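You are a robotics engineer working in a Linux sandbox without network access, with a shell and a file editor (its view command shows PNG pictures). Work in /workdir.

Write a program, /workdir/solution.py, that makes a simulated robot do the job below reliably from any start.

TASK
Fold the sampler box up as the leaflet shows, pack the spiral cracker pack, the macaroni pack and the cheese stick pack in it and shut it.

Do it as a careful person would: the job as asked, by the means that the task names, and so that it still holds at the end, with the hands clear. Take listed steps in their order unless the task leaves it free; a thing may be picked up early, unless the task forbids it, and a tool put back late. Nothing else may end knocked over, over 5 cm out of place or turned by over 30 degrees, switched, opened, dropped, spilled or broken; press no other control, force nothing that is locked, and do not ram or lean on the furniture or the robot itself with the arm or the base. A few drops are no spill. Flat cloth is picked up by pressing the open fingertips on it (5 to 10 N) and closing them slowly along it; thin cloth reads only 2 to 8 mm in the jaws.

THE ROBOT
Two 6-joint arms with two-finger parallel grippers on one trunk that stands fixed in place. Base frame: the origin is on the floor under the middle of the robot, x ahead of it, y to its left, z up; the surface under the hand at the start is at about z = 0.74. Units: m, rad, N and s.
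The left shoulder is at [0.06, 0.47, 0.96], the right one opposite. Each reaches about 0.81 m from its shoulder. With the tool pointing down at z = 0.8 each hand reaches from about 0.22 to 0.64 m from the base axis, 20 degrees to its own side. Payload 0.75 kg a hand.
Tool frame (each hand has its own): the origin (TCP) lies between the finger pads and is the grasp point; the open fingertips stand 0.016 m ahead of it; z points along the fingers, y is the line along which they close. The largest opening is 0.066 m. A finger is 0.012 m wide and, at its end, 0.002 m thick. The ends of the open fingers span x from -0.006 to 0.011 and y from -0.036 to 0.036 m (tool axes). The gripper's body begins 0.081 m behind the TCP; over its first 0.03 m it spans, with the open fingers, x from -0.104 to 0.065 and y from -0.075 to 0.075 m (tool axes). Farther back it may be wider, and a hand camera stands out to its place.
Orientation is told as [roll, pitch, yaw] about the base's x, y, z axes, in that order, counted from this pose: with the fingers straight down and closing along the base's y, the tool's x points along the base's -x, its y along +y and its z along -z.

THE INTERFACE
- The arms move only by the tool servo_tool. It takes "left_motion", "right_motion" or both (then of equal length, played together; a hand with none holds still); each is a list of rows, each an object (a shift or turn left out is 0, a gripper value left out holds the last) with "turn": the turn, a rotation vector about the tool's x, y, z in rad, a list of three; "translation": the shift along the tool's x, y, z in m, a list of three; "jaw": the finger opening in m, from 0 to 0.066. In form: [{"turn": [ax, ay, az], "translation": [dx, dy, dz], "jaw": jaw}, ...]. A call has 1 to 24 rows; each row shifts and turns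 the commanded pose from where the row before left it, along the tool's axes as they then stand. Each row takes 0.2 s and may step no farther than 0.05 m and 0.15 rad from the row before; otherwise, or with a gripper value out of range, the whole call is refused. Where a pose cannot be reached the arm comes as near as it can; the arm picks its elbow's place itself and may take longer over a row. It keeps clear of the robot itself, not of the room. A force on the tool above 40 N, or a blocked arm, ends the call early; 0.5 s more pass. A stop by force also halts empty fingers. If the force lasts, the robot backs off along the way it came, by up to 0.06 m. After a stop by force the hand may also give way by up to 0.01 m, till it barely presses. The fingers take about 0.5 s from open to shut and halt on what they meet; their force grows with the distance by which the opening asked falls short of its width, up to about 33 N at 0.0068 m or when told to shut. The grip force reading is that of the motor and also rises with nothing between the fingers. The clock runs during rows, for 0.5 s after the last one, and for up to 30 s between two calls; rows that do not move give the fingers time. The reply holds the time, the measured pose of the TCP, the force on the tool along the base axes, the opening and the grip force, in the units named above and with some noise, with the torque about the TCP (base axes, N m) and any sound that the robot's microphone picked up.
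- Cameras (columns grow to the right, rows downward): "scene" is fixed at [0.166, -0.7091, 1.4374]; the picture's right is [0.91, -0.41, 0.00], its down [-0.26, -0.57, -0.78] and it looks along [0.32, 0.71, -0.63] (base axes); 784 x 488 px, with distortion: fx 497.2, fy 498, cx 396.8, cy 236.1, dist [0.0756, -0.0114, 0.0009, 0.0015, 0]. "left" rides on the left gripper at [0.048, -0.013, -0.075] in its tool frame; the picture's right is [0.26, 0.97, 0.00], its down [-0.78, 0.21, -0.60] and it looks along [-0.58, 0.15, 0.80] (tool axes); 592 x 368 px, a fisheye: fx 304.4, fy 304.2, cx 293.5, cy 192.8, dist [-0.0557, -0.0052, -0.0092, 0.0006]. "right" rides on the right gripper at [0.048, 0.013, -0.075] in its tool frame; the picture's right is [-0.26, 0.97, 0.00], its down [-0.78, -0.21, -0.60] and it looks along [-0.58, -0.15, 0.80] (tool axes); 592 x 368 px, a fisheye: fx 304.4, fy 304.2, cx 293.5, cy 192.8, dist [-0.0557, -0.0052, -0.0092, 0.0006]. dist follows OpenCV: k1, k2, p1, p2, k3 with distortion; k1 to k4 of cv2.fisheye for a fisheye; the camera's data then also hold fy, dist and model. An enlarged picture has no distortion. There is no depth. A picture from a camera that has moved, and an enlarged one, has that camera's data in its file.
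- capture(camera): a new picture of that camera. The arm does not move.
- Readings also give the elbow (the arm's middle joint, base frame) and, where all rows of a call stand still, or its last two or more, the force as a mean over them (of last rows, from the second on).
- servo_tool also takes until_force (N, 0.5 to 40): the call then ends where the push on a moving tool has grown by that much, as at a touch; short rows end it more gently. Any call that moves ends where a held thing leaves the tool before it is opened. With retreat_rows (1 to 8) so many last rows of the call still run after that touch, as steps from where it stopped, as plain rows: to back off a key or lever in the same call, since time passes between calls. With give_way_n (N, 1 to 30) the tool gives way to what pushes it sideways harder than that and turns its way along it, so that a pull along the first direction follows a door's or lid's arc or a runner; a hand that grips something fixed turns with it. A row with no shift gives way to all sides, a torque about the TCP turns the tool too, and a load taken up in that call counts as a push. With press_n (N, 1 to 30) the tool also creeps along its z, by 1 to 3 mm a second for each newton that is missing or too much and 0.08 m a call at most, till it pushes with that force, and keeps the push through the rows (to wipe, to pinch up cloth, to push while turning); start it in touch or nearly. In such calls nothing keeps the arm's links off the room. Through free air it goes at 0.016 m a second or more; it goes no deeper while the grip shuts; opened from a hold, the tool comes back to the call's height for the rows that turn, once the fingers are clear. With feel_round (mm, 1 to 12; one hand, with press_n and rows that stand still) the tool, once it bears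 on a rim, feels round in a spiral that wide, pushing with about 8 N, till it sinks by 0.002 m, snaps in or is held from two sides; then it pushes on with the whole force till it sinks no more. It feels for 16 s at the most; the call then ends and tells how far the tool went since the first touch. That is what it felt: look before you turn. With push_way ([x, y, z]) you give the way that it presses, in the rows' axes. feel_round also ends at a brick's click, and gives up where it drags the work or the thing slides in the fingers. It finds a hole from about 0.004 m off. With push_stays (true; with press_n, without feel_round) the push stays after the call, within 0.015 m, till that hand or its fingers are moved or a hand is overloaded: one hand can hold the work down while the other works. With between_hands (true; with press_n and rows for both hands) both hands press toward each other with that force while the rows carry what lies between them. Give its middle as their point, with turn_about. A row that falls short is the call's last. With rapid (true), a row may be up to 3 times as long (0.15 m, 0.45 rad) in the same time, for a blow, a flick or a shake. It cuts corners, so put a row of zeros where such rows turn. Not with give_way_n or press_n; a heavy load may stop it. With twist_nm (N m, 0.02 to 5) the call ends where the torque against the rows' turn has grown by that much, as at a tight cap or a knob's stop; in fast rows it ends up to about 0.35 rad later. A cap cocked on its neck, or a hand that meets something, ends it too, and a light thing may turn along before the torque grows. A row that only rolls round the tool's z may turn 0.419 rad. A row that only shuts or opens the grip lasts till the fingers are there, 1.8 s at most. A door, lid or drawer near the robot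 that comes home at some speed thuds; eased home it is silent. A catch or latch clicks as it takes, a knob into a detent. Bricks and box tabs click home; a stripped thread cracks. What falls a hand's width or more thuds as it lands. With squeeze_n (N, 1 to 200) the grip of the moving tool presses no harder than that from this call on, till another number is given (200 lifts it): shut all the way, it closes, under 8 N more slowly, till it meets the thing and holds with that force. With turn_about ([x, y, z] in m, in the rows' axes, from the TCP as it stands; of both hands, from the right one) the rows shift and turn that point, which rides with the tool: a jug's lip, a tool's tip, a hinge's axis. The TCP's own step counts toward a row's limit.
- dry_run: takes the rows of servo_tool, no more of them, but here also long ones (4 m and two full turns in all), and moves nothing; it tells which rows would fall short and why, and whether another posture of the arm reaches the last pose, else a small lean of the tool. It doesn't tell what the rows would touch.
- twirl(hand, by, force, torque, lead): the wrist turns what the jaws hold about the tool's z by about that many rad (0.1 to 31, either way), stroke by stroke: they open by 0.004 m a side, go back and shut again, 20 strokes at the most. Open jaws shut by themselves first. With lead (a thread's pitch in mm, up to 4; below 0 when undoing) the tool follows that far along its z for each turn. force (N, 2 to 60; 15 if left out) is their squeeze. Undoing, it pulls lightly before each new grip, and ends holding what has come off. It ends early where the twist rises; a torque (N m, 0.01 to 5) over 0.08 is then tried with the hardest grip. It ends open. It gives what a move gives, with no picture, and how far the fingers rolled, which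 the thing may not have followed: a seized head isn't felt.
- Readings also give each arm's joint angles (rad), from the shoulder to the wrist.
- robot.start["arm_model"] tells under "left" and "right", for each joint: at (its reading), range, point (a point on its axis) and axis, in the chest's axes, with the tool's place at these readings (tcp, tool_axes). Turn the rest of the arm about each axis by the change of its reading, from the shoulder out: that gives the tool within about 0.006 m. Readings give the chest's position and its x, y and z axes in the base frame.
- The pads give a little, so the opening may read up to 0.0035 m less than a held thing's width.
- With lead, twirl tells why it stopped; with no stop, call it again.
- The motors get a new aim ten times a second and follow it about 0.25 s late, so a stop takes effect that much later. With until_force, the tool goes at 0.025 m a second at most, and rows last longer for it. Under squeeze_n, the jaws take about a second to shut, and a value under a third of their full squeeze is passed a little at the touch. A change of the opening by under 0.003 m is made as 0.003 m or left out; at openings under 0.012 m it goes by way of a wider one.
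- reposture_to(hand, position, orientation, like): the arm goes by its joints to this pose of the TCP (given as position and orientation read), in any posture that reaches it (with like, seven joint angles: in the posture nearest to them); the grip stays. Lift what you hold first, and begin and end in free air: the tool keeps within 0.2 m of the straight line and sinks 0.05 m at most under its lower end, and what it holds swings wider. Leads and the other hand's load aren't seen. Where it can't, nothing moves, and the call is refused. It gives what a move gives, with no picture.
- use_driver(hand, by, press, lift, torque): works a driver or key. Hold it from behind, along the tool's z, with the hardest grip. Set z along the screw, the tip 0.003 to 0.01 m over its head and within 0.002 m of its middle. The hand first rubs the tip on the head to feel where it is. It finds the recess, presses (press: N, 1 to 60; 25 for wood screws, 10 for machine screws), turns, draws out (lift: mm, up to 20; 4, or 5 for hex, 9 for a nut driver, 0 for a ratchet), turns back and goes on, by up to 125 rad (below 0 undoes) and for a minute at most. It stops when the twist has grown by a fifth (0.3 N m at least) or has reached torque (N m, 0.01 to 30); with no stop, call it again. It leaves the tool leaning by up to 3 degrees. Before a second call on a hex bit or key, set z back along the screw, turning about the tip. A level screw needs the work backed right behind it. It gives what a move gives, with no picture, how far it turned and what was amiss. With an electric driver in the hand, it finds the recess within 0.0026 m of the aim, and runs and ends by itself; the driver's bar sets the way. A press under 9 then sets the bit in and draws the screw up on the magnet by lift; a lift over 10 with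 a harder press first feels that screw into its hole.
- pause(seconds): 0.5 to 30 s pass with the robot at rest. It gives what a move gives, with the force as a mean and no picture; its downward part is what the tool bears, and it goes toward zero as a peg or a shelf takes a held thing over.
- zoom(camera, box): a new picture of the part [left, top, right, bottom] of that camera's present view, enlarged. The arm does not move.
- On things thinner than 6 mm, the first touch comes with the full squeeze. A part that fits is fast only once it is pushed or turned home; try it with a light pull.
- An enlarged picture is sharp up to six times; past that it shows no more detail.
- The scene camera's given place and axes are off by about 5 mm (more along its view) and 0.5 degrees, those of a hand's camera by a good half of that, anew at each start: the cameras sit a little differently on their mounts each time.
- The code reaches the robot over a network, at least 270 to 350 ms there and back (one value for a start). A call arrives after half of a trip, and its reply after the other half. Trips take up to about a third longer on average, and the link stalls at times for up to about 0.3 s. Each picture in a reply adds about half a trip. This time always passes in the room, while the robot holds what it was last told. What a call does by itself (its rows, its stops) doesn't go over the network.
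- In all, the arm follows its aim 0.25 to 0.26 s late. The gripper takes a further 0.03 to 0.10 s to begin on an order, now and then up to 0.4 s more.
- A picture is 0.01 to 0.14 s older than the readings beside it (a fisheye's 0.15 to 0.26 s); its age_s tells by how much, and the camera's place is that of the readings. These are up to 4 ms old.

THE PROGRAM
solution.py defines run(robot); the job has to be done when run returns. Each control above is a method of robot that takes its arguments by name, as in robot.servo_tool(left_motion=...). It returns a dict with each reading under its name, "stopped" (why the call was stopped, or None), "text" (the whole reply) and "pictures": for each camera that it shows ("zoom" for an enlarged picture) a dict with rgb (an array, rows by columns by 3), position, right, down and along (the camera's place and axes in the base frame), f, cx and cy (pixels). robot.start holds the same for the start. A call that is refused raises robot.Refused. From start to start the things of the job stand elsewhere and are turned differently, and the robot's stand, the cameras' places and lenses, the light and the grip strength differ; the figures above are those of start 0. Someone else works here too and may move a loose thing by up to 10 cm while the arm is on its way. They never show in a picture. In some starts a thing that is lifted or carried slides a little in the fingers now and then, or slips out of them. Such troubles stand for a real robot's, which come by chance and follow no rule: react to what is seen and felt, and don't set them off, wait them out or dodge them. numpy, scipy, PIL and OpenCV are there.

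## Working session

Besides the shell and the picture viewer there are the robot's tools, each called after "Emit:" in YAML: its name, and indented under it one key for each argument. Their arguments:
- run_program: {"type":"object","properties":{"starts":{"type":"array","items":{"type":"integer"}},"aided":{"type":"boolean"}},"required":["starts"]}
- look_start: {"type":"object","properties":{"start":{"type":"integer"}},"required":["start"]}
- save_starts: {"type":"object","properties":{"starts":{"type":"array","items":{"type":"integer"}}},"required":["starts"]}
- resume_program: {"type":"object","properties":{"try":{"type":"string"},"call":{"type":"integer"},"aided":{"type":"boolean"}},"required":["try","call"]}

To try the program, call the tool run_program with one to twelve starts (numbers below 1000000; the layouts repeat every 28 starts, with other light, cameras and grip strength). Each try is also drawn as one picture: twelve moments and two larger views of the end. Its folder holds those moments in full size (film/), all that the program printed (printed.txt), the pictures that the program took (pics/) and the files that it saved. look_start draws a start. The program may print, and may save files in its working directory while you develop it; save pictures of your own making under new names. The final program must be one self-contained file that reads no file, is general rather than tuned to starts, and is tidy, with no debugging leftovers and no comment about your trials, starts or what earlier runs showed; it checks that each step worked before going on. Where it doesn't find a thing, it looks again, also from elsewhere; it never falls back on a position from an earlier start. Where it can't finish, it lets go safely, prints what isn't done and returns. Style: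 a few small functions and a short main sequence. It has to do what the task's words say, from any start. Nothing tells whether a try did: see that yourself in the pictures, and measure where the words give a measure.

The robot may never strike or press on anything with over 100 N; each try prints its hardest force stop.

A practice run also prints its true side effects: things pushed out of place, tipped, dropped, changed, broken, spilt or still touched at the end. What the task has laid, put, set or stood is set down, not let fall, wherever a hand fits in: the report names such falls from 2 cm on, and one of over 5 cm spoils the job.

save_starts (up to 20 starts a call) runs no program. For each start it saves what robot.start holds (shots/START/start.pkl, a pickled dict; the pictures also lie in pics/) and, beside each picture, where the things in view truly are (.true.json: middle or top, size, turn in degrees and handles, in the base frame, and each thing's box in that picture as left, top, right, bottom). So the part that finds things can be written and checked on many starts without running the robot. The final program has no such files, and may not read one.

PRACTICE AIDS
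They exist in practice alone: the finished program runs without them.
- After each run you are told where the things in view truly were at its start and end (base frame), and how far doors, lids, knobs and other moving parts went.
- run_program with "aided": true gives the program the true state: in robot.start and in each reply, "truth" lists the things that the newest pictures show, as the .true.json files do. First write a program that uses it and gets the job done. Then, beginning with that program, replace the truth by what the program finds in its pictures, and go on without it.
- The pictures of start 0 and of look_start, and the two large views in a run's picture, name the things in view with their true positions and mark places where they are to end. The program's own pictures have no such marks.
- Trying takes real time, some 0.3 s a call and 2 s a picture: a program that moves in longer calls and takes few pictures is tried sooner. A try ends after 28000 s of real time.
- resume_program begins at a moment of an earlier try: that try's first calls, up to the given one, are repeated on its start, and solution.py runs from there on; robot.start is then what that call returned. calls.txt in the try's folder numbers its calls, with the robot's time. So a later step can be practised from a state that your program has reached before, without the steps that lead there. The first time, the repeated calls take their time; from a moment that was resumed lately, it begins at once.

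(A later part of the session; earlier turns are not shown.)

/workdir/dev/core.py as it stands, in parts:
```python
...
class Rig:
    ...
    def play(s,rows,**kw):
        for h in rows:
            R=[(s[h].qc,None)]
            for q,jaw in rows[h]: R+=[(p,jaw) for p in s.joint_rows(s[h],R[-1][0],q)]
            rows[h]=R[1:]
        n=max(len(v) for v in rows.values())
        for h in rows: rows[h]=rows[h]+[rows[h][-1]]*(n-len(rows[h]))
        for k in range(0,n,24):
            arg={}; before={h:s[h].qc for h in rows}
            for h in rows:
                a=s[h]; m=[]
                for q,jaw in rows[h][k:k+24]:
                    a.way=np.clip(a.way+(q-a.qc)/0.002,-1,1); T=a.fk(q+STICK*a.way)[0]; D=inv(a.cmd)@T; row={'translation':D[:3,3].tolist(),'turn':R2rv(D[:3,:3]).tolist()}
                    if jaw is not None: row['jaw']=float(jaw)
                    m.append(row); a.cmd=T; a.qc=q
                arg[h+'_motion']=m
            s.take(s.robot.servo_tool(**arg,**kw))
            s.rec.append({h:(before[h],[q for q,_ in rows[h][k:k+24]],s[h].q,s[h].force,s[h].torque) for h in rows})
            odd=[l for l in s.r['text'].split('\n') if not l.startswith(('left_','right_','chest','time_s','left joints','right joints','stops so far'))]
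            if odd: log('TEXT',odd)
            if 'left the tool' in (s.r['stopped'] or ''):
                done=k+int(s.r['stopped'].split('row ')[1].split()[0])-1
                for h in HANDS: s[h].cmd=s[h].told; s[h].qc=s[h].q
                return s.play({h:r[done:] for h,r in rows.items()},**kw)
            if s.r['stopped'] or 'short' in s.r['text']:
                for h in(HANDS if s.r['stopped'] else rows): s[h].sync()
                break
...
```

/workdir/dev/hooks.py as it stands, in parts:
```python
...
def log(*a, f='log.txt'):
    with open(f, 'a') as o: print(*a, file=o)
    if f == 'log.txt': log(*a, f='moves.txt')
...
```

Emit:
run_program:
  starts: [20,55,39,29,4,25]
  aided: true

```text
start 20: the program ran to its end; ended at 1420 s after 633 calls; force stops 1, the hardest at 45 N; side effects: none; picture: runs/064_start20/film.png
truly, at the start (base frame, m): sampler box middle [0.488, 0.056, 0.741], turned 162.0 degrees; spiral cracker pack middle [0.636, 0.332, 0.754], turned -15.0 degrees; sampler box inside top [0.488, 0.054, 0.743], turned 162.0 degrees; macaroni pack middle [0.457, 0.359, 0.754], turned -73.0 degrees; cheese stick pack middle [0.549, -0.431, 0.754], turned 154.0 degrees; sampler box right back ear middle [0.349, -0.012, 0.741], turned to 0.0 degrees (shut 90.0, open 0.0); sampler box right lid wing middle [0.327, -0.116, 0.741], turned to 0.0 degrees (shut 90.0, open 0.0); sampler box right front ear middle [0.414, 0.193, 0.741], turned to -0.0 degrees (shut 90.0, open 0.0); sampler box inner wall middle [0.538, 0.213, 0.741], turned to -0.0 degrees (shut 90.0, open 0.0); sampler box lid middle [0.425, -0.143, 0.741], turned to -0.0 degrees (shut 90.0, open 0.0); sampler box right side middle [0.381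, 0.09, 0.741], turned to -0.0 degrees (shut 90.0, open 0.0); sampler box back wall middle [0.456, -0.046, 0.741], turned to -0.0 degrees (shut 90.0, open 0.0); sampler box wall top middle [0.53, 0.186, 0.741], turned to -0.0 degrees (shut 90.0, open 0.0); sampler box front wall middle [0.521, 0.158, 0.741], turned to -0.0 degrees (shut 90.0, open 0.0); sampler box lid flap middle [0.395, -0.236, 0.741], turned to 0.0 degrees (shut 90.0, open 0.0); sampler box left lid wing middle [0.52, -0.177, 0.741], turned to 0.0 degrees (shut 90.0, open 0.0)
truly, at the end (base frame, m): sampler box middle [0.442, 0.087, 0.741], turned 179.0 degrees; spiral cracker pack middle [0.5, 0.079, 0.757], turned -3.0 degrees; sampler box inside top [0.442, 0.085, 0.743], turned 179.0 degrees; macaroni pack middle [0.392, 0.073, 0.757], turned 3.0 degrees; cheese stick pack middle [0.445, 0.072, 0.757], turned 179.0 degrees; sampler box wall top middle [0.443, 0.166, 0.793], turned to 87.9 degrees (shut 90.0, open 0.0); sampler box inner wall middle [0.443, 0.162, 0.768], turned to 91.3 degrees (shut 90.0, open 0.0); sampler box front wall middle [0.443, 0.169, 0.767], turned to 89.4 degrees (shut 90.0, open 0.0); sampler box right side middle [0.355, 0.088, 0.767], turned to 89.1 degrees (shut 90.0, open 0.0); sampler box left side middle [0.527, 0.086, 0.767], turned to 91.5 degrees (shut 90.0, open 0.0); sampler box right back ear middle [0.382, 0.011, 0.767], turned to 93.1 degrees (shut 90.0, open 0.0); sampler box left back ear middle [0.498, 0.01, 0.766], turned to 94.3 degrees (shut 90.0, open 0.0); sampler box back wall middle [0.44, -0.013, 0.759], turned to 42.9 degrees (shut 90.0, open 0.0); sampler box lid middle [0.44, -0.069, 0.844], turned to 18.5 degrees (shut 90.0, open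 0.0); sampler box left lid wing middle [0.521, -0.054, 0.856], turned to 92.6 degrees (shut 90.0, open 0.0); sampler box right lid wing middle [0.354, -0.052, 0.856], turned to 77.7 degrees (shut 90.0, open 0.0)
truly, parts that move: sampler box right back ear turns from 90 (shut) to 0 (open) degrees: 0 at the start, -76.3 to 157.4 on the way, 93.1 at the end; sampler box right lid wing turns from 90 (shut) to 0 (open) degrees: 0 at the start, 0 to 172 on the way, 77.7 at the end; sampler box right front ear turns from 90 (shut) to 0 (open) degrees: -0 at the start, -76.3 to 157.8 on the way, 89.6 at the end; sampler box inner wall turns from 90 (shut) to 0 (open) degrees: -0 at the start, -0 to 133.4 on the way, 91.3 at the end; sampler box lid turns from 90 (shut) to 0 (open) degrees: -0 at the start, -1.2 to 40.7 on the way, 18.5 at the end; sampler box right side turns from 90 (shut) to 0 (open) degrees: -0 at the start, -0 to 160.2 on the way, 89.1 at the end; sampler box back wall turns from 90 (shut) to 0 (open) degrees: -0 at the start, -5.1 to 90.9 on the way, 42.9 at the end; sampler box wall top turns from 90 (shut) to 0 (open) degrees: -0 at the start, -0.7 to 94.4 on the way, 87.9 at the end
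stopped the fingers find nothing to press on

start 55: the program ran to its end; ended at 1481 s after 656 calls; force stops 0; side effects: none; picture: runs/064_start55/film.png
truly, at the start (base frame, m): sampler box middle [0.477, -0.015, 0.741], turned -178.0 degrees; spiral cracker pack middle [0.449, 0.251, 0.754], turned 140.0 degrees; sampler box inside top [0.477, -0.017, 0.743], turned -178.0 degrees; macaroni pack middle [0.691, 0.204, 0.754], turned 102.0 degrees; cheese stick pack middle [0.573, -0.386, 0.754], turned -72.0 degrees; sampler box right front ear middle [0.361, 0.089, 0.741], turned to -0.0 degrees (shut 90.0, open 0.0); sampler box inner wall middle [0.471, 0.15, 0.741], turned to -0.0 degrees (shut 90.0, open 0.0); sampler box wall top middle [0.472, 0.121, 0.741], turned to -0.0 degrees (shut 90.0, open 0.0); sampler box front wall middle [0.473, 0.092, 0.741], turned to -0.0 degrees (shut 90.0, open 0.0); sampler box right back ear middle [0.368, -0.125, 0.741], turned to 0.0 degrees (shut 90.0, open 0.0); sampler box right side middle [0.365, -0.019, 0.741], turned to -0.0 degrees (shut 90.0, open 0.0); sampler box right lid wing middle [0.382, -0.231, 0.741], turned to 0.0 degrees (shut 90.0, open 0.0); sampler box left front ear middle [0.585, 0.096, 0.741], turned to -0.0 degrees (shut 90.0, open 0.0); sampler box back wall middle [0.48, -0.122, 0.741], turned to -0.0 degrees (shut 90.0, open 0.0); sampler box lid middle [0.484, -0.224, 0.741], turned to 0.0 degrees (shut 90.0, open 0.0); sampler box left side middle [0.589, -0.011, 0.741], turned to 0.0 degrees (shut 90.0, open 0.0)
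truly, at the end (base frame, m): sampler box middle [0.447, 0.452, 0.741], turned 171.0 degrees; spiral cracker pack middle [0.509, 0.422, 0.757], turned -9.0 degrees; sampler box inside top [0.446, 0.45, 0.743], turned 171.0 degrees; macaroni pack middle [0.691, 0.204, 0.754], turned 102.0 degrees; cheese stick pack middle [0.573, -0.386, 0.754], turned -72.0 degrees; sampler box right back ear middle [0.378, 0.384, 0.766], turned to 91.0 degrees (shut 90.0, open 0.0); sampler box right side middle [0.362, 0.465, 0.767], turned to 91.4 degrees (shut 90.0, open 0.0); sampler box right lid wing middle [0.333, 0.257, 0.775], turned to 92.6 degrees (shut 90.0, open 0.0); sampler box back wall middle [0.43, 0.346, 0.745], turned to 7.2 degrees (shut 90.0, open 0.0); sampler box left back ear middle [0.492, 0.367, 0.767], turned to 93.0 degrees (shut 90.0, open 0.0); sampler box lid middle [0.414, 0.246, 0.755], turned to -1.6 degrees (shut 90.0, open 0.0); sampler box wall top middle [0.459, 0.529, 0.793], turned to 88.6 degrees (shut 90.0, open 0.0); sampler box left side middle [0.532, 0.438, 0.767], turned to 90.3 degrees (shut 90.0, open 0.0); sampler box left lid wing middle [0.494, 0.232, 0.775], turned to 92.9 degrees (shut 90.0, open 0.0); sampler box inner wall middle [0.459, 0.525, 0.768], turned to 90.6 degrees (shut 90.0, open 0.0); sampler box lid flap middle [0.4, 0.161, 0.781], turned to 55.6 degrees (shut 90.0, open 0.0)
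truly, parts that move: sampler box right front ear turns from 90 (shut) to 0 (open) degrees: -0 at the start, -77.4 to 156.7 on the way, 89.6 at the end; sampler box inner wall turns from 90 (shut) to 0 (open) degrees: -0 at the start, -0 to 133.5 on the way, 90.6 at the end; sampler box wall top turns from 90 (shut) to 0 (open) degrees: -0 at the start, -0.5 to 91.7 on the way, 88.6 at the end; sampler box front wall turns from 90 (shut) to 0 (open) degrees: -0 at the start, -7.2 to 90.6 on the way, 89.4 at the end; sampler box right back ear turns from 90 (shut) to 0 (open) degrees: 0 at the start, -77.4 to 155.9 on the way, 91 at the end; sampler box right side turns from 90 (shut) to 0 (open) degrees: -0 at the start, -0 to 160.6 on the way, 91.4 at the end; sampler box right lid wing turns from 90 (shut) to 0 (open) degrees: 0 at the start, 0 to 172 on the way, 92.6 at the end; sampler box left front ear turns from 90 (shut) to 0 (open) degrees: -0 at the start, -77.7 to 157.1 on the way, 89.6 at the end
stopped the box cannot be made out

start 39: the program ran to its end; ended at 1761 s after 816 calls; force stops 0; side effects: none; picture: runs/064_start39/film.png
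truly, at the start (base frame, m): sampler box middle [0.332, 0.138, 0.741], turned 166.0 degrees; spiral cracker pack middle [0.491, 0.38, 0.754], turned -154.0 degrees; sampler box inside top [0.331, 0.136, 0.743], turned 166.0 degrees; macaroni pack middle [0.349, 0.496, 0.754], turned -29.0 degrees; cheese stick pack middle [0.324, -0.259, 0.754], turned -139.0 degrees; sampler box back wall middle [0.305, 0.034, 0.741], turned to -0.0 degrees (shut 90.0, open 0.0); sampler box lid middle [0.28, -0.065, 0.741], turned to -0.0 degrees (shut 90.0, open 0.0); sampler box right back ear middle [0.197, 0.062, 0.741], turned to 0.0 degrees (shut 90.0, open 0.0); sampler box right lid wing middle [0.181, -0.043, 0.741], turned to 0.0 degrees (shut 90.0, open 0.0); sampler box left back ear middle [0.414, 0.006, 0.741], turned to 0.0 degrees (shut 90.0, open 0.0); sampler box left lid wing middle [0.378, -0.094, 0.741], turned to 0.0 degrees (shut 90.0, open 0.0); sampler box right side middle [0.223, 0.165, 0.741], turned to -0.0 degrees (shut 90.0, open 0.0); sampler box left side middle [0.441, 0.11, 0.741], turned to -0.0 degrees (shut 90.0, open 0.0); sampler box lid flap middle [0.256, -0.159, 0.741], turned to 0.0 degrees (shut 90.0, open 0.0); sampler box inner wall middle [0.373, 0.297, 0.741], turned to -0.0 degrees (shut 90.0, open 0.0); sampler box leaflet middle [0.585, 0.047, 0.89], turned -91.0 degrees
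truly, at the end (base frame, m): sampler box middle [0.393, 0.028, 0.741], turned 180.0 degrees; spiral cracker pack middle [0.491, 0.38, 0.754], turned -154.0 degrees; sampler box inside top [0.393, 0.026, 0.743], turned 180.0 degrees; macaroni pack middle [0.349, 0.496, 0.754], turned -29.0 degrees; cheese stick pack middle [0.327, -0.414, 0.754], turned -139.0 degrees; sampler box lid flap middle [0.391, -0.27, 0.759], turned to 56.4 degrees (shut 90.0, open 0.0); sampler box left lid wing middle [0.473, -0.186, 0.761], turned to 92.9 degrees (shut 90.0, open 0.0); sampler box lid middle [0.392, -0.182, 0.742], turned to -0.3 degrees (shut 90.0, open 0.0); sampler box right lid wing middle [0.31, -0.184, 0.761], turned to 92.4 degrees (shut 90.0, open 0.0); sampler box back wall middle [0.392, -0.08, 0.742], turned to 0.3 degrees (shut 90.0, open 0.0); sampler box left back ear middle [0.45, -0.049, 0.766], turned to 94.5 degrees (shut 90.0, open 0.0); sampler box right back ear middle [0.334, -0.048, 0.767], turned to 93.7 degrees (shut 90.0, open 0.0); sampler box wall top middle [0.394, 0.106, 0.793], turned to 87.2 degrees (shut 90.0, open 0.0); sampler box front wall middle [0.394, 0.109, 0.767], turned to 89.4 degrees (shut 90.0, open 0.0); sampler box inner wall middle [0.394, 0.102, 0.768], turned to 92.0 degrees (shut 90.0, open 0.0); sampler box left side middle [0.479, 0.027, 0.767], turned to 91.5 degrees (shut 90.0, open 0.0)
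truly, parts that move: sampler box back wall turns from 90 (shut) to 0 (open) degrees: -0 at the start, -3.8 to 83.9 on the way, 0.3 at the end; sampler box lid turns from 90 (shut) to 0 (open) degrees: -0 at the start, -1.1 to 2.9 on the way, -0.3 at the end; sampler box right back ear turns from 90 (shut) to 0 (open) degrees: 0 at the start, -75 to 158.2 on the way, 93.7 at the end; sampler box right lid wing turns from 90 (shut) to 0 (open) degrees: 0 at the start, 0 to 172 on the way, 92.4 at the end; sampler box left back ear turns from 90 (shut) to 0 (open) degrees: 0 at the start, -77.9 to 159.6 on the way, 94.5 at the end; sampler box left lid wing turns from 90 (shut) to 0 (open) degrees: 0 at the start, 0 to 172 on the way, 92.9 at the end; sampler box right side turns from 90 (shut) to 0 (open) degrees: -0 at the start, -0 to 159.8 on the way, 89.1 at the end; sampler box left side turns from 90 (shut) to 0 (open) degrees: -0 at the start, -0 to 160.8 on the way, 91.5 at the end
stopped the spiral cracker pack keeps moving

start 29: the program ran to its end; ended at 1197 s after 503 calls; force stops 0; side effects: none; picture: runs/064_start29/film.png
truly, at the start (base frame, m): sampler box middle [0.476, 0.129, 0.741], turned 164.0 degrees; spiral cracker pack middle [0.59, 0.436, 0.754], turned -40.0 degrees; sampler box inside top [0.476, 0.127, 0.743], turned 164.0 degrees; macaroni pack middle [0.68, 0.304, 0.754], turned 14.0 degrees; cheese stick pack middle [0.411, -0.349, 0.754], turned 105.0 degrees; sampler box right lid wing middle [0.321, -0.048, 0.741], turned to 0.0 degrees (shut 90.0, open 0.0); sampler box lid middle [0.42, -0.073, 0.741], turned to 0.0 degrees (shut 90.0, open 0.0); sampler box right back ear middle [0.339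, 0.056, 0.741], turned to 0.0 degrees (shut 90.0, open 0.0); sampler box lid flap middle [0.394, -0.166, 0.741], turned to 0.0 degrees (shut 90.0, open 0.0); sampler box back wall middle [0.447, 0.026, 0.741], turned to -0.0 degrees (shut 90.0, open 0.0); sampler box left lid wing middle [0.517, -0.103, 0.741], turned to 0.0 degrees (shut 90.0, open 0.0); sampler box right side middle [0.368, 0.159, 0.741], turned to 0.0 degrees (shut 90.0, open 0.0); sampler box left back ear middle [0.555, -0.004, 0.741], turned to 0.0 degrees (shut 90.0, open 0.0); spacer sleeve middle [0.245, 1.045, 0.76], turned -90.0 degrees; steel thumb nut middle [0.315, 1.05, 0.747], turned -90.0 degrees; sampler box leaflet middle [0.698, -0.043, 0.89], turned -90.0 degrees
truly, at the end (base frame, m): sampler box middle [0.407, 0.078, 0.742], turned 178.0 degrees; spiral cracker pack middle [0.59, 0.436, 0.754], turned -40.0 degrees; sampler box inside top [0.407, 0.076, 0.743], turned 178.0 degrees; macaroni pack middle [0.68, 0.304, 0.754], turned 14.0 degrees; cheese stick pack middle [0.418, -0.409, 0.754], turned 106.0 degrees; sampler box left side middle [0.493, 0.075, 0.767], turned to 91.8 degrees (shut 90.0, open 0.0); sampler box left back ear middle [0.462, -0.001, 0.766], turned to 92.2 degrees (shut 90.0, open 0.0); sampler box right side middle [0.321, 0.08, 0.767], turned to 90.7 degrees (shut 90.0, open 0.0); sampler box left front ear middle [0.466, 0.149, 0.766], turned to 99.3 degrees (shut 90.0, open 0.0); sampler box right back ear middle [0.347, 0.002, 0.767], turned to 91.5 degrees (shut 90.0, open 0.0); sampler box right front ear middle [0.352, 0.153, 0.767], turned to 99.0 degrees (shut 90.0, open 0.0); sampler box inner wall middle [0.41, 0.179, 0.766], turned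 to 112.8 degrees (shut 90.0, open 0.0); sampler box front wall middle [0.41, 0.181, 0.755], turned to 32.5 degrees (shut 90.0, open 0.0); sampler box wall top middle [0.411, 0.202, 0.772], turned to 57.1 degrees (shut 90.0, open 0.0); sampler box back wall middle [0.404, -0.029, 0.742], turned to -0.0 degrees (shut 90.0, open 0.0); sampler box lid middle [0.401, -0.131, 0.741], turned to 0.0 degrees (shut 90.0, open 0.0)
truly, parts that move: sampler box right lid wing turns from 90 (shut) to 0 (open) degrees: 0 at the start, 0 to 0.5 on the way, 0.3 at the end; sampler box lid turns from 90 (shut) to 0 (open) degrees: 0 at the start, -1 to 2.2 on the way, 0 at the end; sampler box right back ear turns from 90 (shut) to 0 (open) degrees: 0 at the start, -77.5 to 156.8 on the way, 91.5 at the end; sampler box lid flap turns from 90 (shut) to 0 (open) degrees: 0 at the start, 0 to 0.5 on the way, 0.4 at the end; sampler box back wall turns from 90 (shut) to 0 (open) degrees: -0 at the start, -2.9 to 1.9 on the way, -0 at the end; sampler box left lid wing turns from 90 (shut) to 0 (open) degrees: 0 at the start, 0 to 0.6 on the way, 0.6 at the end; sampler box right side turns from 90 (shut) to 0 (open) degrees: 0 at the start, 0 to 160.6 on the way, 90.7 at the end; sampler box left back ear turns from 90 (shut) to 0 (open) degrees: 0 at the start, -78.9 to 158.1 on the way, 92.2 at the end
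stopped the front wall stands at 28 degrees

start 4: the program ran to its end; ended at 1330 s after 598 calls; force stops 0; side effects: sampler right dust is still touched; picture: runs/064_start4/film.png
truly, at the start (base frame, m): sampler box middle [0.445, 0.184, 0.741], turned -164.0 degrees; spiral cracker pack middle [0.666, 0.355, 0.754], turned -43.0 degrees; sampler box inside top [0.446, 0.182, 0.743], turned -164.0 degrees; macaroni pack middle [0.415, 0.473, 0.754], turned -105.0 degrees; cheese stick pack middle [0.502, -0.321, 0.754], turned 153.0 degrees; sampler box right back ear middle [0.367, 0.05, 0.741], turned to 0.0 degrees (shut 90.0, open 0.0); sampler box right lid wing middle [0.406, -0.049, 0.741], turned to 0.0 degrees (shut 90.0, open 0.0); sampler box right side middle [0.337, 0.153, 0.741], turned to 0.0 degrees (shut 90.0, open 0.0); sampler box back wall middle [0.475, 0.08, 0.741], turned to -0.0 degrees (shut 90.0, open 0.0); sampler box lid middle [0.502, -0.018, 0.741], turned to 0.0 degrees (shut 90.0, open 0.0); sampler box right front ear middle [0.308, 0.256, 0.741], turned to -0.0 degrees (shut 90.0, open 0.0); sampler box lid flap middle [0.529, -0.111, 0.741], turned to 0.0 degrees (shut 90.0, open 0.0); sampler box inner wall middle [0.4, 0.342, 0.741], turned to -0.0 degrees (shut 90.0, open 0.0); sampler box wall top middle [0.408, 0.315, 0.741], turned to -0.0 degrees (shut 90.0, open 0.0); sampler box front wall middle [0.416, 0.287, 0.741], turned to -0.0 degrees (shut 90.0, open 0.0); sampler box left front ear middle [0.523, 0.318, 0.741], turned to -0.0 degrees (shut 90.0, open 0.0)
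truly, at the end (base frame, m): sampler box middle [0.424, 0.063, 0.745], turned 100.0 degrees; spiral cracker pack middle [0.416, 0.248, 0.754], turned -8.0 degrees; sampler box inside top [0.422, 0.063, 0.746], turned 100.0 degrees; macaroni pack middle [0.415, 0.473, 0.754], turned -105.0 degrees; cheese stick pack middle [0.567, -0.331, 0.754], turned 154.0 degrees; sampler box right side middle [0.408, 0.148, 0.77], turned to 91.3 degrees (shut 90.0, open 0.0); sampler box right back ear middle [0.337, 0.106, 0.767], turned to 91.1 degrees (shut 90.0, open 0.0); sampler box wall top middle [0.5, 0.078, 0.798], turned to 88.0 degrees (shut 90.0, open 0.0); sampler box inner wall middle [0.497, 0.077, 0.773], turned to 91.2 degrees (shut 90.0, open 0.0); sampler box front wall middle [0.504, 0.078, 0.772], turned to 89.5 degrees (shut 90.0, open 0.0); sampler box back wall middle [0.318, 0.044, 0.742], turned to 0.2 degrees (shut 90.0, open 0.0); sampler box left back ear middle [0.353, -0.008, 0.768], turned to 81.9 degrees (shut 90.0, open 0.0); sampler box left side middle [0.439, -0.021, 0.771], turned to 91.3 degrees (shut 90.0, open 0.0); sampler box right lid wing middle [0.199, 0.107, 0.752], turned to 88.1 degrees (shut 90.0, open 0.0); sampler box lid middle [0.218, 0.026, 0.734], turned to -4.8 degrees (shut 90.0, open 0.0); sampler box left lid wing middle [0.228, -0.054, 0.753], turned to 92.5 degrees (shut 90.0, open 0.0)
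truly, parts that move: sampler box right back ear turns from 90 (shut) to 0 (open) degrees: 0 at the start, -77.2 to 156.4 on the way, 91.1 at the end; sampler box right lid wing turns from 90 (shut) to 0 (open) degrees: 0 at the start, 0 to 172 on the way, 88.1 at the end; sampler box right side turns from 90 (shut) to 0 (open) degrees: 0 at the start, 0 to 160.5 on the way, 91.3 at the end; sampler box back wall turns from 90 (shut) to 0 (open) degrees: -0 at the start, -3.8 to 82.3 on the way, 0.2 at the end; sampler box lid turns from 90 (shut) to 0 (open) degrees: 0 at the start, -7.3 to 2.9 on the way, -4.8 at the end; sampler box right front ear turns from 90 (shut) to 0 (open) degrees: -0 at the start, -77.3 to 155.8 on the way, 89.6 at the end; sampler box lid flap turns from 90 (shut) to 0 (open) degrees: 0 at the start, 0 to 98.3 on the way, 55.9 at the end; sampler box inner wall turns from 90 (shut) to 0 (open) degrees: -0 at the start, -0 to 133.2 on the way, 91.2 at the end
stopped the box cannot be made out

start 25: the program ran to its end; ended at 1508 s after 698 calls; force stops 2, the hardest at 40 N; side effects: none; picture: runs/064_start25/film.png
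truly, at the start (base frame, m): sampler box middle [0.401, -0.022, 0.741], turned 144.0 degrees; spiral cracker pack middle [0.484, 0.327, 0.754], turned -79.0 degrees; sampler box inside top [0.4, -0.024, 0.743], turned 144.0 degrees; macaroni pack middle [0.341, 0.204, 0.754], turned 148.0 degrees; cheese stick pack middle [0.385, -0.392, 0.754], turned -139.0 degrees; sampler box back wall middle [0.337, -0.109, 0.741], turned to -0.0 degrees (shut 90.0, open 0.0); sampler box right front ear middle [0.375, 0.131, 0.741], turned to -0.0 degrees (shut 90.0, open 0.0); sampler box lid middle [0.277, -0.191, 0.741], turned to -0.0 degrees (shut 90.0, open 0.0); sampler box left back ear middle [0.428, -0.175, 0.741], turned to 0.0 degrees (shut 90.0, open 0.0); sampler box right back ear middle [0.248, -0.042, 0.741], turned to 0.0 degrees (shut 90.0, open 0.0); sampler box left lid wing middle [0.357, -0.254, 0.741], turned to 0.0 degrees (shut 90.0, open 0.0); sampler box right lid wing middle [0.193, -0.133, 0.741], turned to 0.0 degrees (shut 90.0, open 0.0); sampler box inner wall middle [0.499, 0.11, 0.741], turned to -0.0 degrees (shut 90.0, open 0.0); sampler box right side middle [0.311, 0.044, 0.741], turned to 0.0 degrees (shut 90.0, open 0.0); sampler box wall top middle [0.482, 0.087, 0.741], turned to -0.0 degrees (shut 90.0, open 0.0); sampler box front wall middle [0.465, 0.064, 0.741], turned to -0.0 degrees (shut 90.0, open 0.0)
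truly, at the end (base frame, m): sampler box middle [0.492, 0.374, 0.741], turned 176.0 degrees; spiral cracker pack middle [0.555, 0.353, 0.757], turned -4.0 degrees; sampler box inside top [0.491, 0.372, 0.743], turned 176.0 degrees; macaroni pack middle [0.349, 0.44, 0.754], turned 136.0 degrees; cheese stick pack middle [0.394, -0.41, 0.754], turned -139.0 degrees; sampler box wall top middle [0.497, 0.452, 0.793], turned to 84.5 degrees (shut 90.0, open 0.0); sampler box left back ear middle [0.543, 0.292, 0.766], turned to 91.4 degrees (shut 90.0, open 0.0); sampler box left side middle [0.577, 0.368, 0.767], turned to 91.4 degrees (shut 90.0, open 0.0); sampler box right back ear middle [0.429, 0.301, 0.766], turned to 92.2 degrees (shut 90.0, open 0.0); sampler box inner wall middle [0.497, 0.448, 0.768], turned to 94.6 degrees (shut 90.0, open 0.0); sampler box right side middle [0.406, 0.38, 0.767], turned to 91.4 degrees (shut 90.0, open 0.0); sampler box front wall middle [0.497, 0.455, 0.767], turned to 89.5 degrees (shut 90.0, open 0.0); sampler box back wall middle [0.484, 0.267, 0.742], turned to 0.2 degrees (shut 90.0, open 0.0); sampler box left lid wing middle [0.558, 0.156, 0.761], turned to 92.6 degrees (shut 90.0, open 0.0); sampler box lid middle [0.477, 0.165, 0.742], turned to -0.2 degrees (shut 90.0, open 0.0); sampler box right lid wing middle [0.396, 0.167, 0.761], turned to 92.5 degrees (shut 90.0, open 0.0)
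truly, parts that move: sampler box back wall turns from 90 (shut) to 0 (open) degrees: -0 at the start, -6.7 to 83.2 on the way, 0.2 at the end; sampler box right front ear turns from 90 (shut) to 0 (open) degrees: -0 at the start, -76.4 to 157.7 on the way, 89.6 at the end; sampler box lid turns from 90 (shut) to 0 (open) degrees: -0 at the start, -1.2 to 4.3 on the way, -0.2 at the end; sampler box left back ear turns from 90 (shut) to 0 (open) degrees: 0 at the start, -78.6 to 158.6 on the way, 91.4 at the end; sampler box right back ear turns from 90 (shut) to 0 (open) degrees: 0 at the start, -76.4 to 158.2 on the way, 92.2 at the end; sampler box left lid wing turns from 90 (shut) to 0 (open) degrees: 0 at the start, 0 to 172 on the way, 92.6 at the end; sampler box right lid wing turns from 90 (shut) to 0 (open) degrees: 0 at the start, 0 to 172 on the way, 92.5 at the end; sampler box inner wall turns from 90 (shut) to 0 (open) degrees: -0 at the start, -0 to 133.4 on the way, 94.6 at the end
stopped there is no way to move the spiral cracker pack
```

```bash
cd /workdir; cat > dev/l.sh <<'E'
#!/bin/bash
# dev/l.sh run [n] [width]: events of a run's log, with the step they belong to
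for d in /workdir/runs/$1; do echo "== $(basename $d)"; awk '/^[0-9]+ /{step=$1" "$2" "$4" "$5; next} /gauge/{next} {if(step!=last){print step; last=step} print}' $d/log.txt | sed -E 's/\| .*//;s/ +/ /g;s/\[ /[/g;s/ the / /g;s/time_s.*: (thud)/\1/;s/\(the readings.*measured one//;s/:[0-9]+</</g;s/<traced//;s/<<module>//' | cut -c1-${3:-135} | head -${2:-12}; done
E
chmod +x dev/l.sh; dev/l.sh '064_start*' 11
```

```text
== 064_start20
9 roll inner wall
 fit 315 inspect<check 0.5 m120 w0.00 m113 w0.00 err [-0.5 5.4 -0.1] front=95/90
13 put spiral cracker
 fit 483 locate<carry FAIL m60 w0.21 err [-0.6 0.7 0.1] 
 MOVED 484 spiral cracker pack travel<look<inspect [0.467 0.034 0.843] [0.429 0.024 0.891] -73 seen at 483
17 shut lid @561
 MOVED 566 sampler box tuck_flap<shut_lid [0.433 0.045 0.741] [0.446 0.078 0.741] 1 seen at 565
 MOVED 566 spiral cracker pack tuck_flap<shut_lid [0.491 0.039 0.757] [0.504 0.072 0.757] 1 seen at 565
 MOVED 566 macaroni pack tuck_flap<shut_lid [0.384 0.032 0.757] [0.397 0.063 0.757] 1 seen at 565
 MOVED 566 cheese stick pack tuck_flap<shut_lid [0.436 0.033 0.757] [0.449 0.065 0.757] 0 seen at 565
 TROUBLE 570 stopped in row 2 (right hand): force on tool passed its limit at 45 N  settle<tuck_flap<shut_lid:1561 
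== 064_start25
2 fold far side
 TROUBLE 97 stopped in row 7 (right hand): force on tool passed its limit at 40 N  drag<bring_box<make_room<fold_side:1327 
 TROUBLE 113 stopped in row 5 (right hand): force on tool passed its limit at 40 N  drag<bring_box<make_room<fold_side:1327 
9 roll inner wall
 TROUBLE 359 front wall stands at 49 degrees check<lock_front:1454 
12 fold near wing
 fit 506 locate<break_in FAIL m30 w0.27 err [0.6 1.7 -0. ] Nw=10?/10
13 put spiral cracker
 TROUBLE 554 spiral cracker pack does not lie in box put_in:1313 
 pack 562 macaro find_pack:950 err [7. -5.3 0. ] -13.9 0.68
 fit 571 locate<carry FAIL m0 w0.85 err [31.4 -9.1 -0.4] 
== 064_start29
9 roll inner wall
 TROUBLE 337 fingers find nothing to press on bear<press<press_tabs_home<<genexpr><roll_inner_wall<lock_front:145 
 MOVED 339 sampler box withdraw<_run_code [0.382 0.046 0.742] [0.387 0.047 0.76 ] -1 seen at 338
 MOVED 340 sampler box lift<park<withdraw [0.387 0.047 0.76 ] [0.387 0.048 0.782] -4 seen at 339
 MOVED 341 sampler box travel<park<withdraw [0.387 0.048 0.782] [0.383 0.058 0.742] 2 seen at 340
 fit 357 inspect<drag 0.4 m119 w0.00 m120 w0.00 err [0.3 -0.9 0.2] Nb=92/92 top=33/41 inner=83/74
 fit 360 locate<hold 1.3 m40 w0.00 err [0.9 -3.4 1.8] inner=83/74
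 MOVED 373 sampler box roll_inner_wall<lock_front [0.393 0.042 0.742] [0.396 0.072 0.742] 2 seen at 372
 fit 375 inspect<check 0.5 m110 w0.01 m89 w0.04 err [-0.2 -1.8 0. ] Nf=90/98 front=39/36 top=36?/58 inner=61?/115
 TROUBLE 375 front wall stands at 39 degrees check<lock_front:1454 
 fit 380 inspect 0.4 m120 w0.00 m120 w0.00 err [-0.2 -0.4 0. ] Nf=90/98 top=37/58 inner=48?/115
== 064_start39
1 find packs @43
 pack 56 spiral find_pack:950 err [-24. -958.8 0. ] -15.0 0.66
 pack 56 cheese find_pack:950 err [-22. -12.9 0. ] 86.0 0.57
2 fold far side
 pack 89 spiral find_pack:950 err [-29.8 -966.3 0. ] -26.0 0.59
6 fold far back
 fit 247 locate<fold_ear 0.6 m118 w0.00 err [0.3 3.8 -0.9] 
8 raise front wall
 fit 277 locate<stand_up 0.6 m46 w0.00 err [3.6 1.7 0.2] Nb=87?/94
 fit 295 locate<break_in 1.1 m40 w0.01 err [3.5 1.7 0.1] Nb=87?/94 inner=18/18
9 roll inner wall
== 064_start4
0 find blank @0
 TROUBLE 7 a pose is out of left arm's reach travel<survey:928 
13 put spiral cracker
 TROUBLE 488 spiral cracker pack does not lie in box put_in:1313 
 MOVED 501 sampler box close_on<pick_up<put_in [0.41 0.044 0.741] [0.4 0.056 0.741] -6 seen at 500
 fit 504 locate<carry FAIL m0 w1.11 err [25.7 -6.8 -0.7] 
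 MOVED 505 sampler box travel<look<inspect [0.382 0.049 0.828] [0.422 0.068 0.746] -78 seen at 504
 MOVED 505 spiral cracker pack travel<look<inspect [0.448 0.032 0.845] [0.402 0.025 0.76 ] -78 seen at 504
 fit 506 inspect<locate FAIL m0 w0.88 m0 w0.56 err [108.5 -14.3 77.4] Fb=92/82
 fit 508 inspect<locate FAIL m15 w0.38 m6 w0.55 err [125.7 -14.7 77.4] Fb=92/82
 fit 510 inspect<locate FAIL m103 w0.22 m105 w0.22 err [108.1 12.4 77.4] Fb=92/82
== 064_start55
9 roll inner wall
 fit 350 inspect<check 0.5 m124 w0.00 m114 w0.00 err [-0.4 6.7 -0.2] front=95/89
13 put spiral cracker
 TROUBLE 524 spiral cracker pack does not lie in box put_in:1313 
 fit 543 locate<carry FAIL m0 w1.05 err [27.4 -13.6 -1.1] 
 MOVED 544 sampler box travel<look<inspect [0.4 0.056 0.824] [0.426 0.098 0.89 ] -72 seen at 543
 MOVED 544 spiral cracker pack travel<look<inspect [0.465 0.037 0.841] [0.421 0.028 0.889] -73 seen at 543
 fit 545 inspect<locate FAIL m0 w0.97 m0 w0.80 err [128.1 -15.7 70.6] 
 MOVED 546 sampler box travel<look<inspect [0.426 0.098 0.89 ] [0.383 0.17 0.922] -3 seen at 545
 MOVED 546 spiral cracker pack travel<look<inspect [0.421 0.028 0.889] [0.378 0.1 0.916] -3 seen at 545
 fit 547 inspect<locate FAIL m24 w0.86 m0 w0.76 err [123.7 -32.3 67.5] 
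```

```bash
cd /workdir && for s in 062_start1 062_start24 064_start20 064_start25 064_start4 064_start55; do echo $s $(grep -E "push_outward|in box" runs/$s/moves.txt | sed -E 's/\|.*//;s/push_outward:[0-9]+<put_in//;s/ w[0-9.]+ g.*//;s/ +/ /g;s/\[ /[/g;s/ in box//;s/tilt None//;s/UNSEEN|seen//;s/ F\[[^]]*\]//' | uniq | head -7 | tr '\n' ';') | cut -c1-330; done; grep gauge runs/064*/log.txt | cut -c1-120; grep -E -A8 -m1 "set_down.*<carry" runs/064_start55/moves.txt | grep -E "^[0-9]" | sed -E 's/ [A-Za-z]+=[0-9-]+//g' | cut -c1-150
```

```text
062_start1 467 l[36 -8 94] e[-6 1 3]; spiral [48. -11. 3.] -7 tilt 0 ;506 l[-43 -7 93] e[-1 2 2]; spiral [48. -12. 3.] -7 tilt 0 ; macaro [-52. -15. 3.] 5 tilt 0 ; spiral [48. -12. 3.] -7 tilt 0 ; macaro [-52. -15. 3.] 5 tilt 0 ;
062_start24 497 l[42 -4 97] e[-1 5 6]; spiral [53. -14. 3.] -8 tilt 0 ;520 l[-39 -7 91] e[4 2 0]; spiral [54. -13. 3.] -8 tilt 0 ; macaro [-48. -11. 3.] 7 tilt 0 ; spiral [54. -13. 3.] -8 tilt 0 ; macaro [-48. -11. 3.] 7 tilt 0 ;
064_start20 490 l[43 -10 89] e[1 -1 -2]; spiral [57. -5. 3.] -1 tilt 0 ;512 l[-41 -11 91] e[1 -2 -0]; spiral [58. -4. 3.] -1 tilt 0 ; macaro [-49. -14. 3.] 4 tilt 0 ; spiral [58. -4. 3.] -1 tilt 0 ; macaro [-49. -14. 3.] 4 tilt 0 ;
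064_start25 550 l[45 -12 93] e[2 -3 2]; spiral [57. -13. 3.] -7 tilt 0 ; spiral [58. -13. 3.] -7 tilt 0 ; spiral [66. -16. 3.] 0 tilt 0 ; spiral [59. -19. 4.] 2 tilt 10 ; macaro [-55. 74. 0.] 153 tilt 0 ;
064_start4 484 l[40 -10 88] e[-2 -1 -3]; spiral [56. -12. 3.] -8 tilt 0 ; spiral [-23. -39. 4.] -90 tilt 0 ;
064_start55 520 l[42 -9 90] e[-1 0 -1]; spiral [56. -15. 3.] -7 tilt 0 ; spiral [65. -18. 3.] -1 tilt 0 ; spiral [64. -12. 3.] 0 tilt 0 ;
runs/064_start20/log.txt:  gauge [-0.7 -0.3  0.1] edge 0.358 [-0.75  0.54] [ 0.698 -0.308  0.04 ]
runs/064_start25/log.txt:  gauge [ 5.6 -1.  -0.1] edge 0.262 [-0.75  0.55] [ 0.6   -0.184  0.096]
runs/064_start29/log.txt:  gauge [4.  1.  0.1] edge 0.312 [-0.7  0.6] [ 0.662 -0.252  0.152]
runs/064_start39/log.txt:  gauge [-0.3  3.4 -0. ] edge 0.208 [-0.59  0.7 ] [ 0.542 -0.16   0.256]
runs/064_start4/log.txt:  gauge [ 1.   1.1 -0.1] edge 0.296 [-0.58  0.71] [ 0.631 -1.     1.   ]
runs/064_start4/log.txt:  gauge [ 2.4 -2.9 -0.1] edge 0.312 [-0.6  0.7] [ 0.65  -0.16   0.252]
runs/064_start55/log.txt:  gauge [ 3.6 -1.7 -0. ] edge 0.362 [-0.75  0.55] [ 0.708 -0.296  0.116]
69 set_down:1208<carry l[-15 382 15] e[1 -0 2] F[1 -0 2] w37.2 g15 |  (481,-17,1.9) 
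70 set_down:1209<carry l[-15 382 14] e[1 -0 1] F[-1 0 2] w42.2 g0 |  (481,-17,1.9) 
71 set_aside:1260<clear_way l[-13 380 100] e[3 -2 3] F[-1 -0 -2] w60.3 g0 |  (481,-17,1.9) 
72 travel:382<look l[-45 388 180] e[2 1 2] F[5 -0 -1] w65.9 g0 |  (481,-17,1.9) 
74 travel:382<park l[-166 446 263] e[1 3 3] F[4 -0 2] w65.9 g0 |  (481,-17,1.9) 
75 travel:382<drag l[3 160 77] e[3 -0 3] F[-4 5 1] w65.9 g0 |  (481,-17,2.0) 
76 travel:382<drag r[-2 -197 72] e[-2 3 -2] F[-6 -2 -0] w65.9 g0 |  (481,-17,1.9) 
```

```bash
cd /workdir && cat > dev/m.sh <<'E'
#!/bin/bash
# dev/m.sh run first last [keep-angles regex]: moves between two calls
awk -v a=$2 -v b=$3 '{n=($1=="fit"||$1=="TROUBLE"||$1=="pack"||$1=="MOVED")?$2:$1} n+0>=a && n+0<=b && $1!="MOVED" && $1!="in"' /workdir/runs/$1/moves.txt | python3 -c "
import sys,re
keep=re.compile('^(${4:-front|top|inner})$')
for l in sys.stdin:
    l=re.sub(r' ([A-Za-z]+)=[0-9/?-]+',lambda m:m[0] if keep.match(m[1]) else '',l.rstrip()); l=re.sub(r':\d+<[\w<>]+','',l); l=re.sub(r' +',' ',l).replace('[ ','[').replace(' | ',' ').replace('stops so far','')
    print(l[:150])"
E
chmod +x dev/m.sh; dev/m.sh 064_start29 322 341; echo; dev/m.sh 064_start25 336 357
```

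```text
322 settle r[-54 77 63] e[1 0 -1] F[1 5 -2] w0.0 g11 front=90 top=58 inner=121 (386,38,-1.5)
323 bear r[-53 76 57] e[2 -0 0] F[0 1 15] w0.0 g10 front=90 top=59 inner=120 (386,38,-1.7)
324 press_tabs_home l[48 80 23] e[-1 1 -5] F[3 -2 6] w9.0 g4 front=90 top=61 inner=119 (386,39,-1.5)
325 bear r[-53 77 56] e[2 0 -1] F[1 -0 26] w0.0 g10 front=90 top=68 inner=112 (386,39,-1.5)
326 press_tabs_home r[-53 76 55] e[2 -0 -2] F[-1 -1 33] w0.0 g10 front=90 top=69 inner=111 (386,39,-1.5)
327 press_tabs_home l[44 82 10] e[-6 3 -18] F[1 -3 11] w9.0 g9 front=90 top=71 inner=109 (387,40,-0.8)
328 press_tabs_home l[42 82 6] e[-7 3 -22] F[1 -3 17] w9.0 g14 front=90 top=72 inner=109 (387,41,-0.7)
329 press_tabs_home l[42 82 6] e[-7 3 -22] F[6 -7 20] w8.5 g23 front=90 top=75 inner=105 (387,41,-0.9)
330 press_tabs_home l[43 81 5] e[0 -1 -1] F[-5 4 -4] w8.5 g23 front=90 top=77 inner=104 (386,41,-1.0)
331 press_tabs_home r[-85 40 130] e[1 -1 -4] F[3 8 -2] w0.0 g10 front=90 top=76 inner=105 (385,41,-2.4)
332 travel r[-52 75 126] e[3 1 -1] F[-3 -8 0] w0.0 g10 front=90 top=75 inner=105 (385,41,-2.4)
333 press r[-52 76 65] e[3 1 1] F[0 1 2] w0.0 g10 front=90 top=75 inner=105 (386,41,-2.5)
334 settle r[-55 74 62] e[-0 -1 -2] F[2 2 0] w0.0 g11 front=90 top=75 inner=105 (386,41,-2.3)
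335 settle r[-57 75 61] e[-2 0 -3] F[3 8 -3] w0.0 g11 front=90 top=75 inner=105 (386,40,-2.4)
336 settle r[-55 74 63] e[-0 -0 -1] F[4 6 -3] w0.0 g10 front=90 top=75 inner=105 (386,40,-2.4)
337 bear r[-59 65 38] e[-4 -10 -19] F[2 1 2] w0.0 g10 front=90 top=75 inner=106 (386,40,-2.7)
 TROUBLE 337 the fingers find nothing to press on bear:145 front=90 top=75 inner=106
338 withdraw l[44 77 10] e[0 -3 1] F[-3 2 -0] w28.8 g1 front=88 top=56 inner=101 (386,47,-2.7)
339 withdraw l[47 76 40] e[-6 -4 -7] F[-1 -0 -4] w29.3 g2 front=88 top=54 inner=102 (391,48,-1.1)
340 lift l[42 75 89] e[-6 -2 -6] F[1 -1 -4] w28.8 g1 front=87 top=51 inner=97 (391,49,-0.5)
341 travel l[-91 376 265] e[-2 -6 5] F[4 -2 2] w28.6 g0 front=52 top=41 inner=76 (387,59,-6.3)

336 bear r[-56 76 52] e[-1 -0 -5] F[5 12 30] w0.0 g17 front=90 top=60 inner=119 (392,37,4.7)
337 press_tabs_home r[-56 76 52] e[-1 -0 -5] F[0 3 31] w0.0 g17 front=90 top=60 inner=119 (392,37,4.7)
338 press_tabs_home l[35 82 3] e[-2 0 -9] F[6 -5 15] w9.1 g10 front=90 top=61 inner=119 (392,37,4.8)
339 press_tabs_home l[35 82 4] e[-2 0 -8] F[6 -6 23] w8.8 g13 front=90 top=61 inner=119 (392,37,4.9)
340 press_tabs_home l[35 82 4] e[-2 0 -8] F[6 -6 30] w8.8 g22 front=90 top=61 inner=119 (392,37,4.9)
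341 press_tabs_home l[34 82 3] e[-0 0 -1] F[7 -5 -5] w8.8 g22 front=90 top=61 inner=119 (392,37,4.9)
342 press_tabs_home r[-83 40 132] e[3 -0 -2] F[2 7 -2] w0.0 g18 front=90 top=60 inner=119 (392,36,4.8)
343 travel r[-56 81 126] e[-1 -0 -1] F[-4 -9 0] w0.0 g18 front=90 top=60 inner=119 (392,36,4.8)
344 press r[-56 82 64] e[-1 1 0] F[-0 0 2] w0.0 g18 front=90 top=60 inner=119 (392,36,4.8)
345 bear r[-57 80 50] e[-2 -1 -7] F[-1 1 11] w0.0 g17 front=90 top=60 inner=119 (392,35,4.9)
346 bear r[-56 79 50] e[-1 -2 -7] F[1 5 18] w0.0 g17 front=90 top=60 inner=119 (392,35,4.9)
347 press_tabs_home l[35 81 4] e[0 1 -1] F[8 -6 11] w9.1 g6 front=90 top=60 inner=119 (392,36,5.2)
348 bear r[-56 79 50] e[-1 -1 -7] F[-3 -5 25] w0.0 g17 front=90 top=60 inner=119 (392,36,5.2)
349 press_tabs_home r[-56 79 48] e[-1 -2 -9] F[-4 -10 32] w0.0 g18 front=90 top=60 inner=119 (392,36,5.2)
350 press_tabs_home l[35 82 3] e[0 1 -2] F[4 -3 19] w8.8 g10 front=90 top=61 inner=119 (392,36,5.2)
351 press_tabs_home l[35 81 4] e[0 0 -1] F[6 -4 29] w8.8 g13 front=90 top=61 inner=119 (392,36,5.2)
352 press_tabs_home l[35 81 4] e[0 0 -1] F[5 -4 34] w8.8 g22 front=90 top=61 inner=118 (392,36,5.2)
353 press_tabs_home l[34 81 2] e[-1 0 -1] F[6 -6 -5] w8.8 g22 front=90 top=61 inner=118 (392,36,5.2)
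354 press_tabs_home r[-87 45 131] e[-1 -0 -3] F[4 7 -1] w0.0 g17 front=90 top=60 inner=119 (393,37,5.3)
355 travel r[-87 -459 265] e[-5 1 5] F[5 2 2] w0.0 g18 front=90 top=60 inner=120 (393,36,5.2)
356 roll_inner_wall l[30 102 72] e[-5 5 -3] F[3 -3 -2] w66.1 g0 front=52 top=34 inner=76 (391,37,5.8)
357 lift l[27 105 94] e[-3 3 -1] F[-0 0 -3] w66.1 g0 front=52 top=34 inner=76 (391,37,5.8)
```

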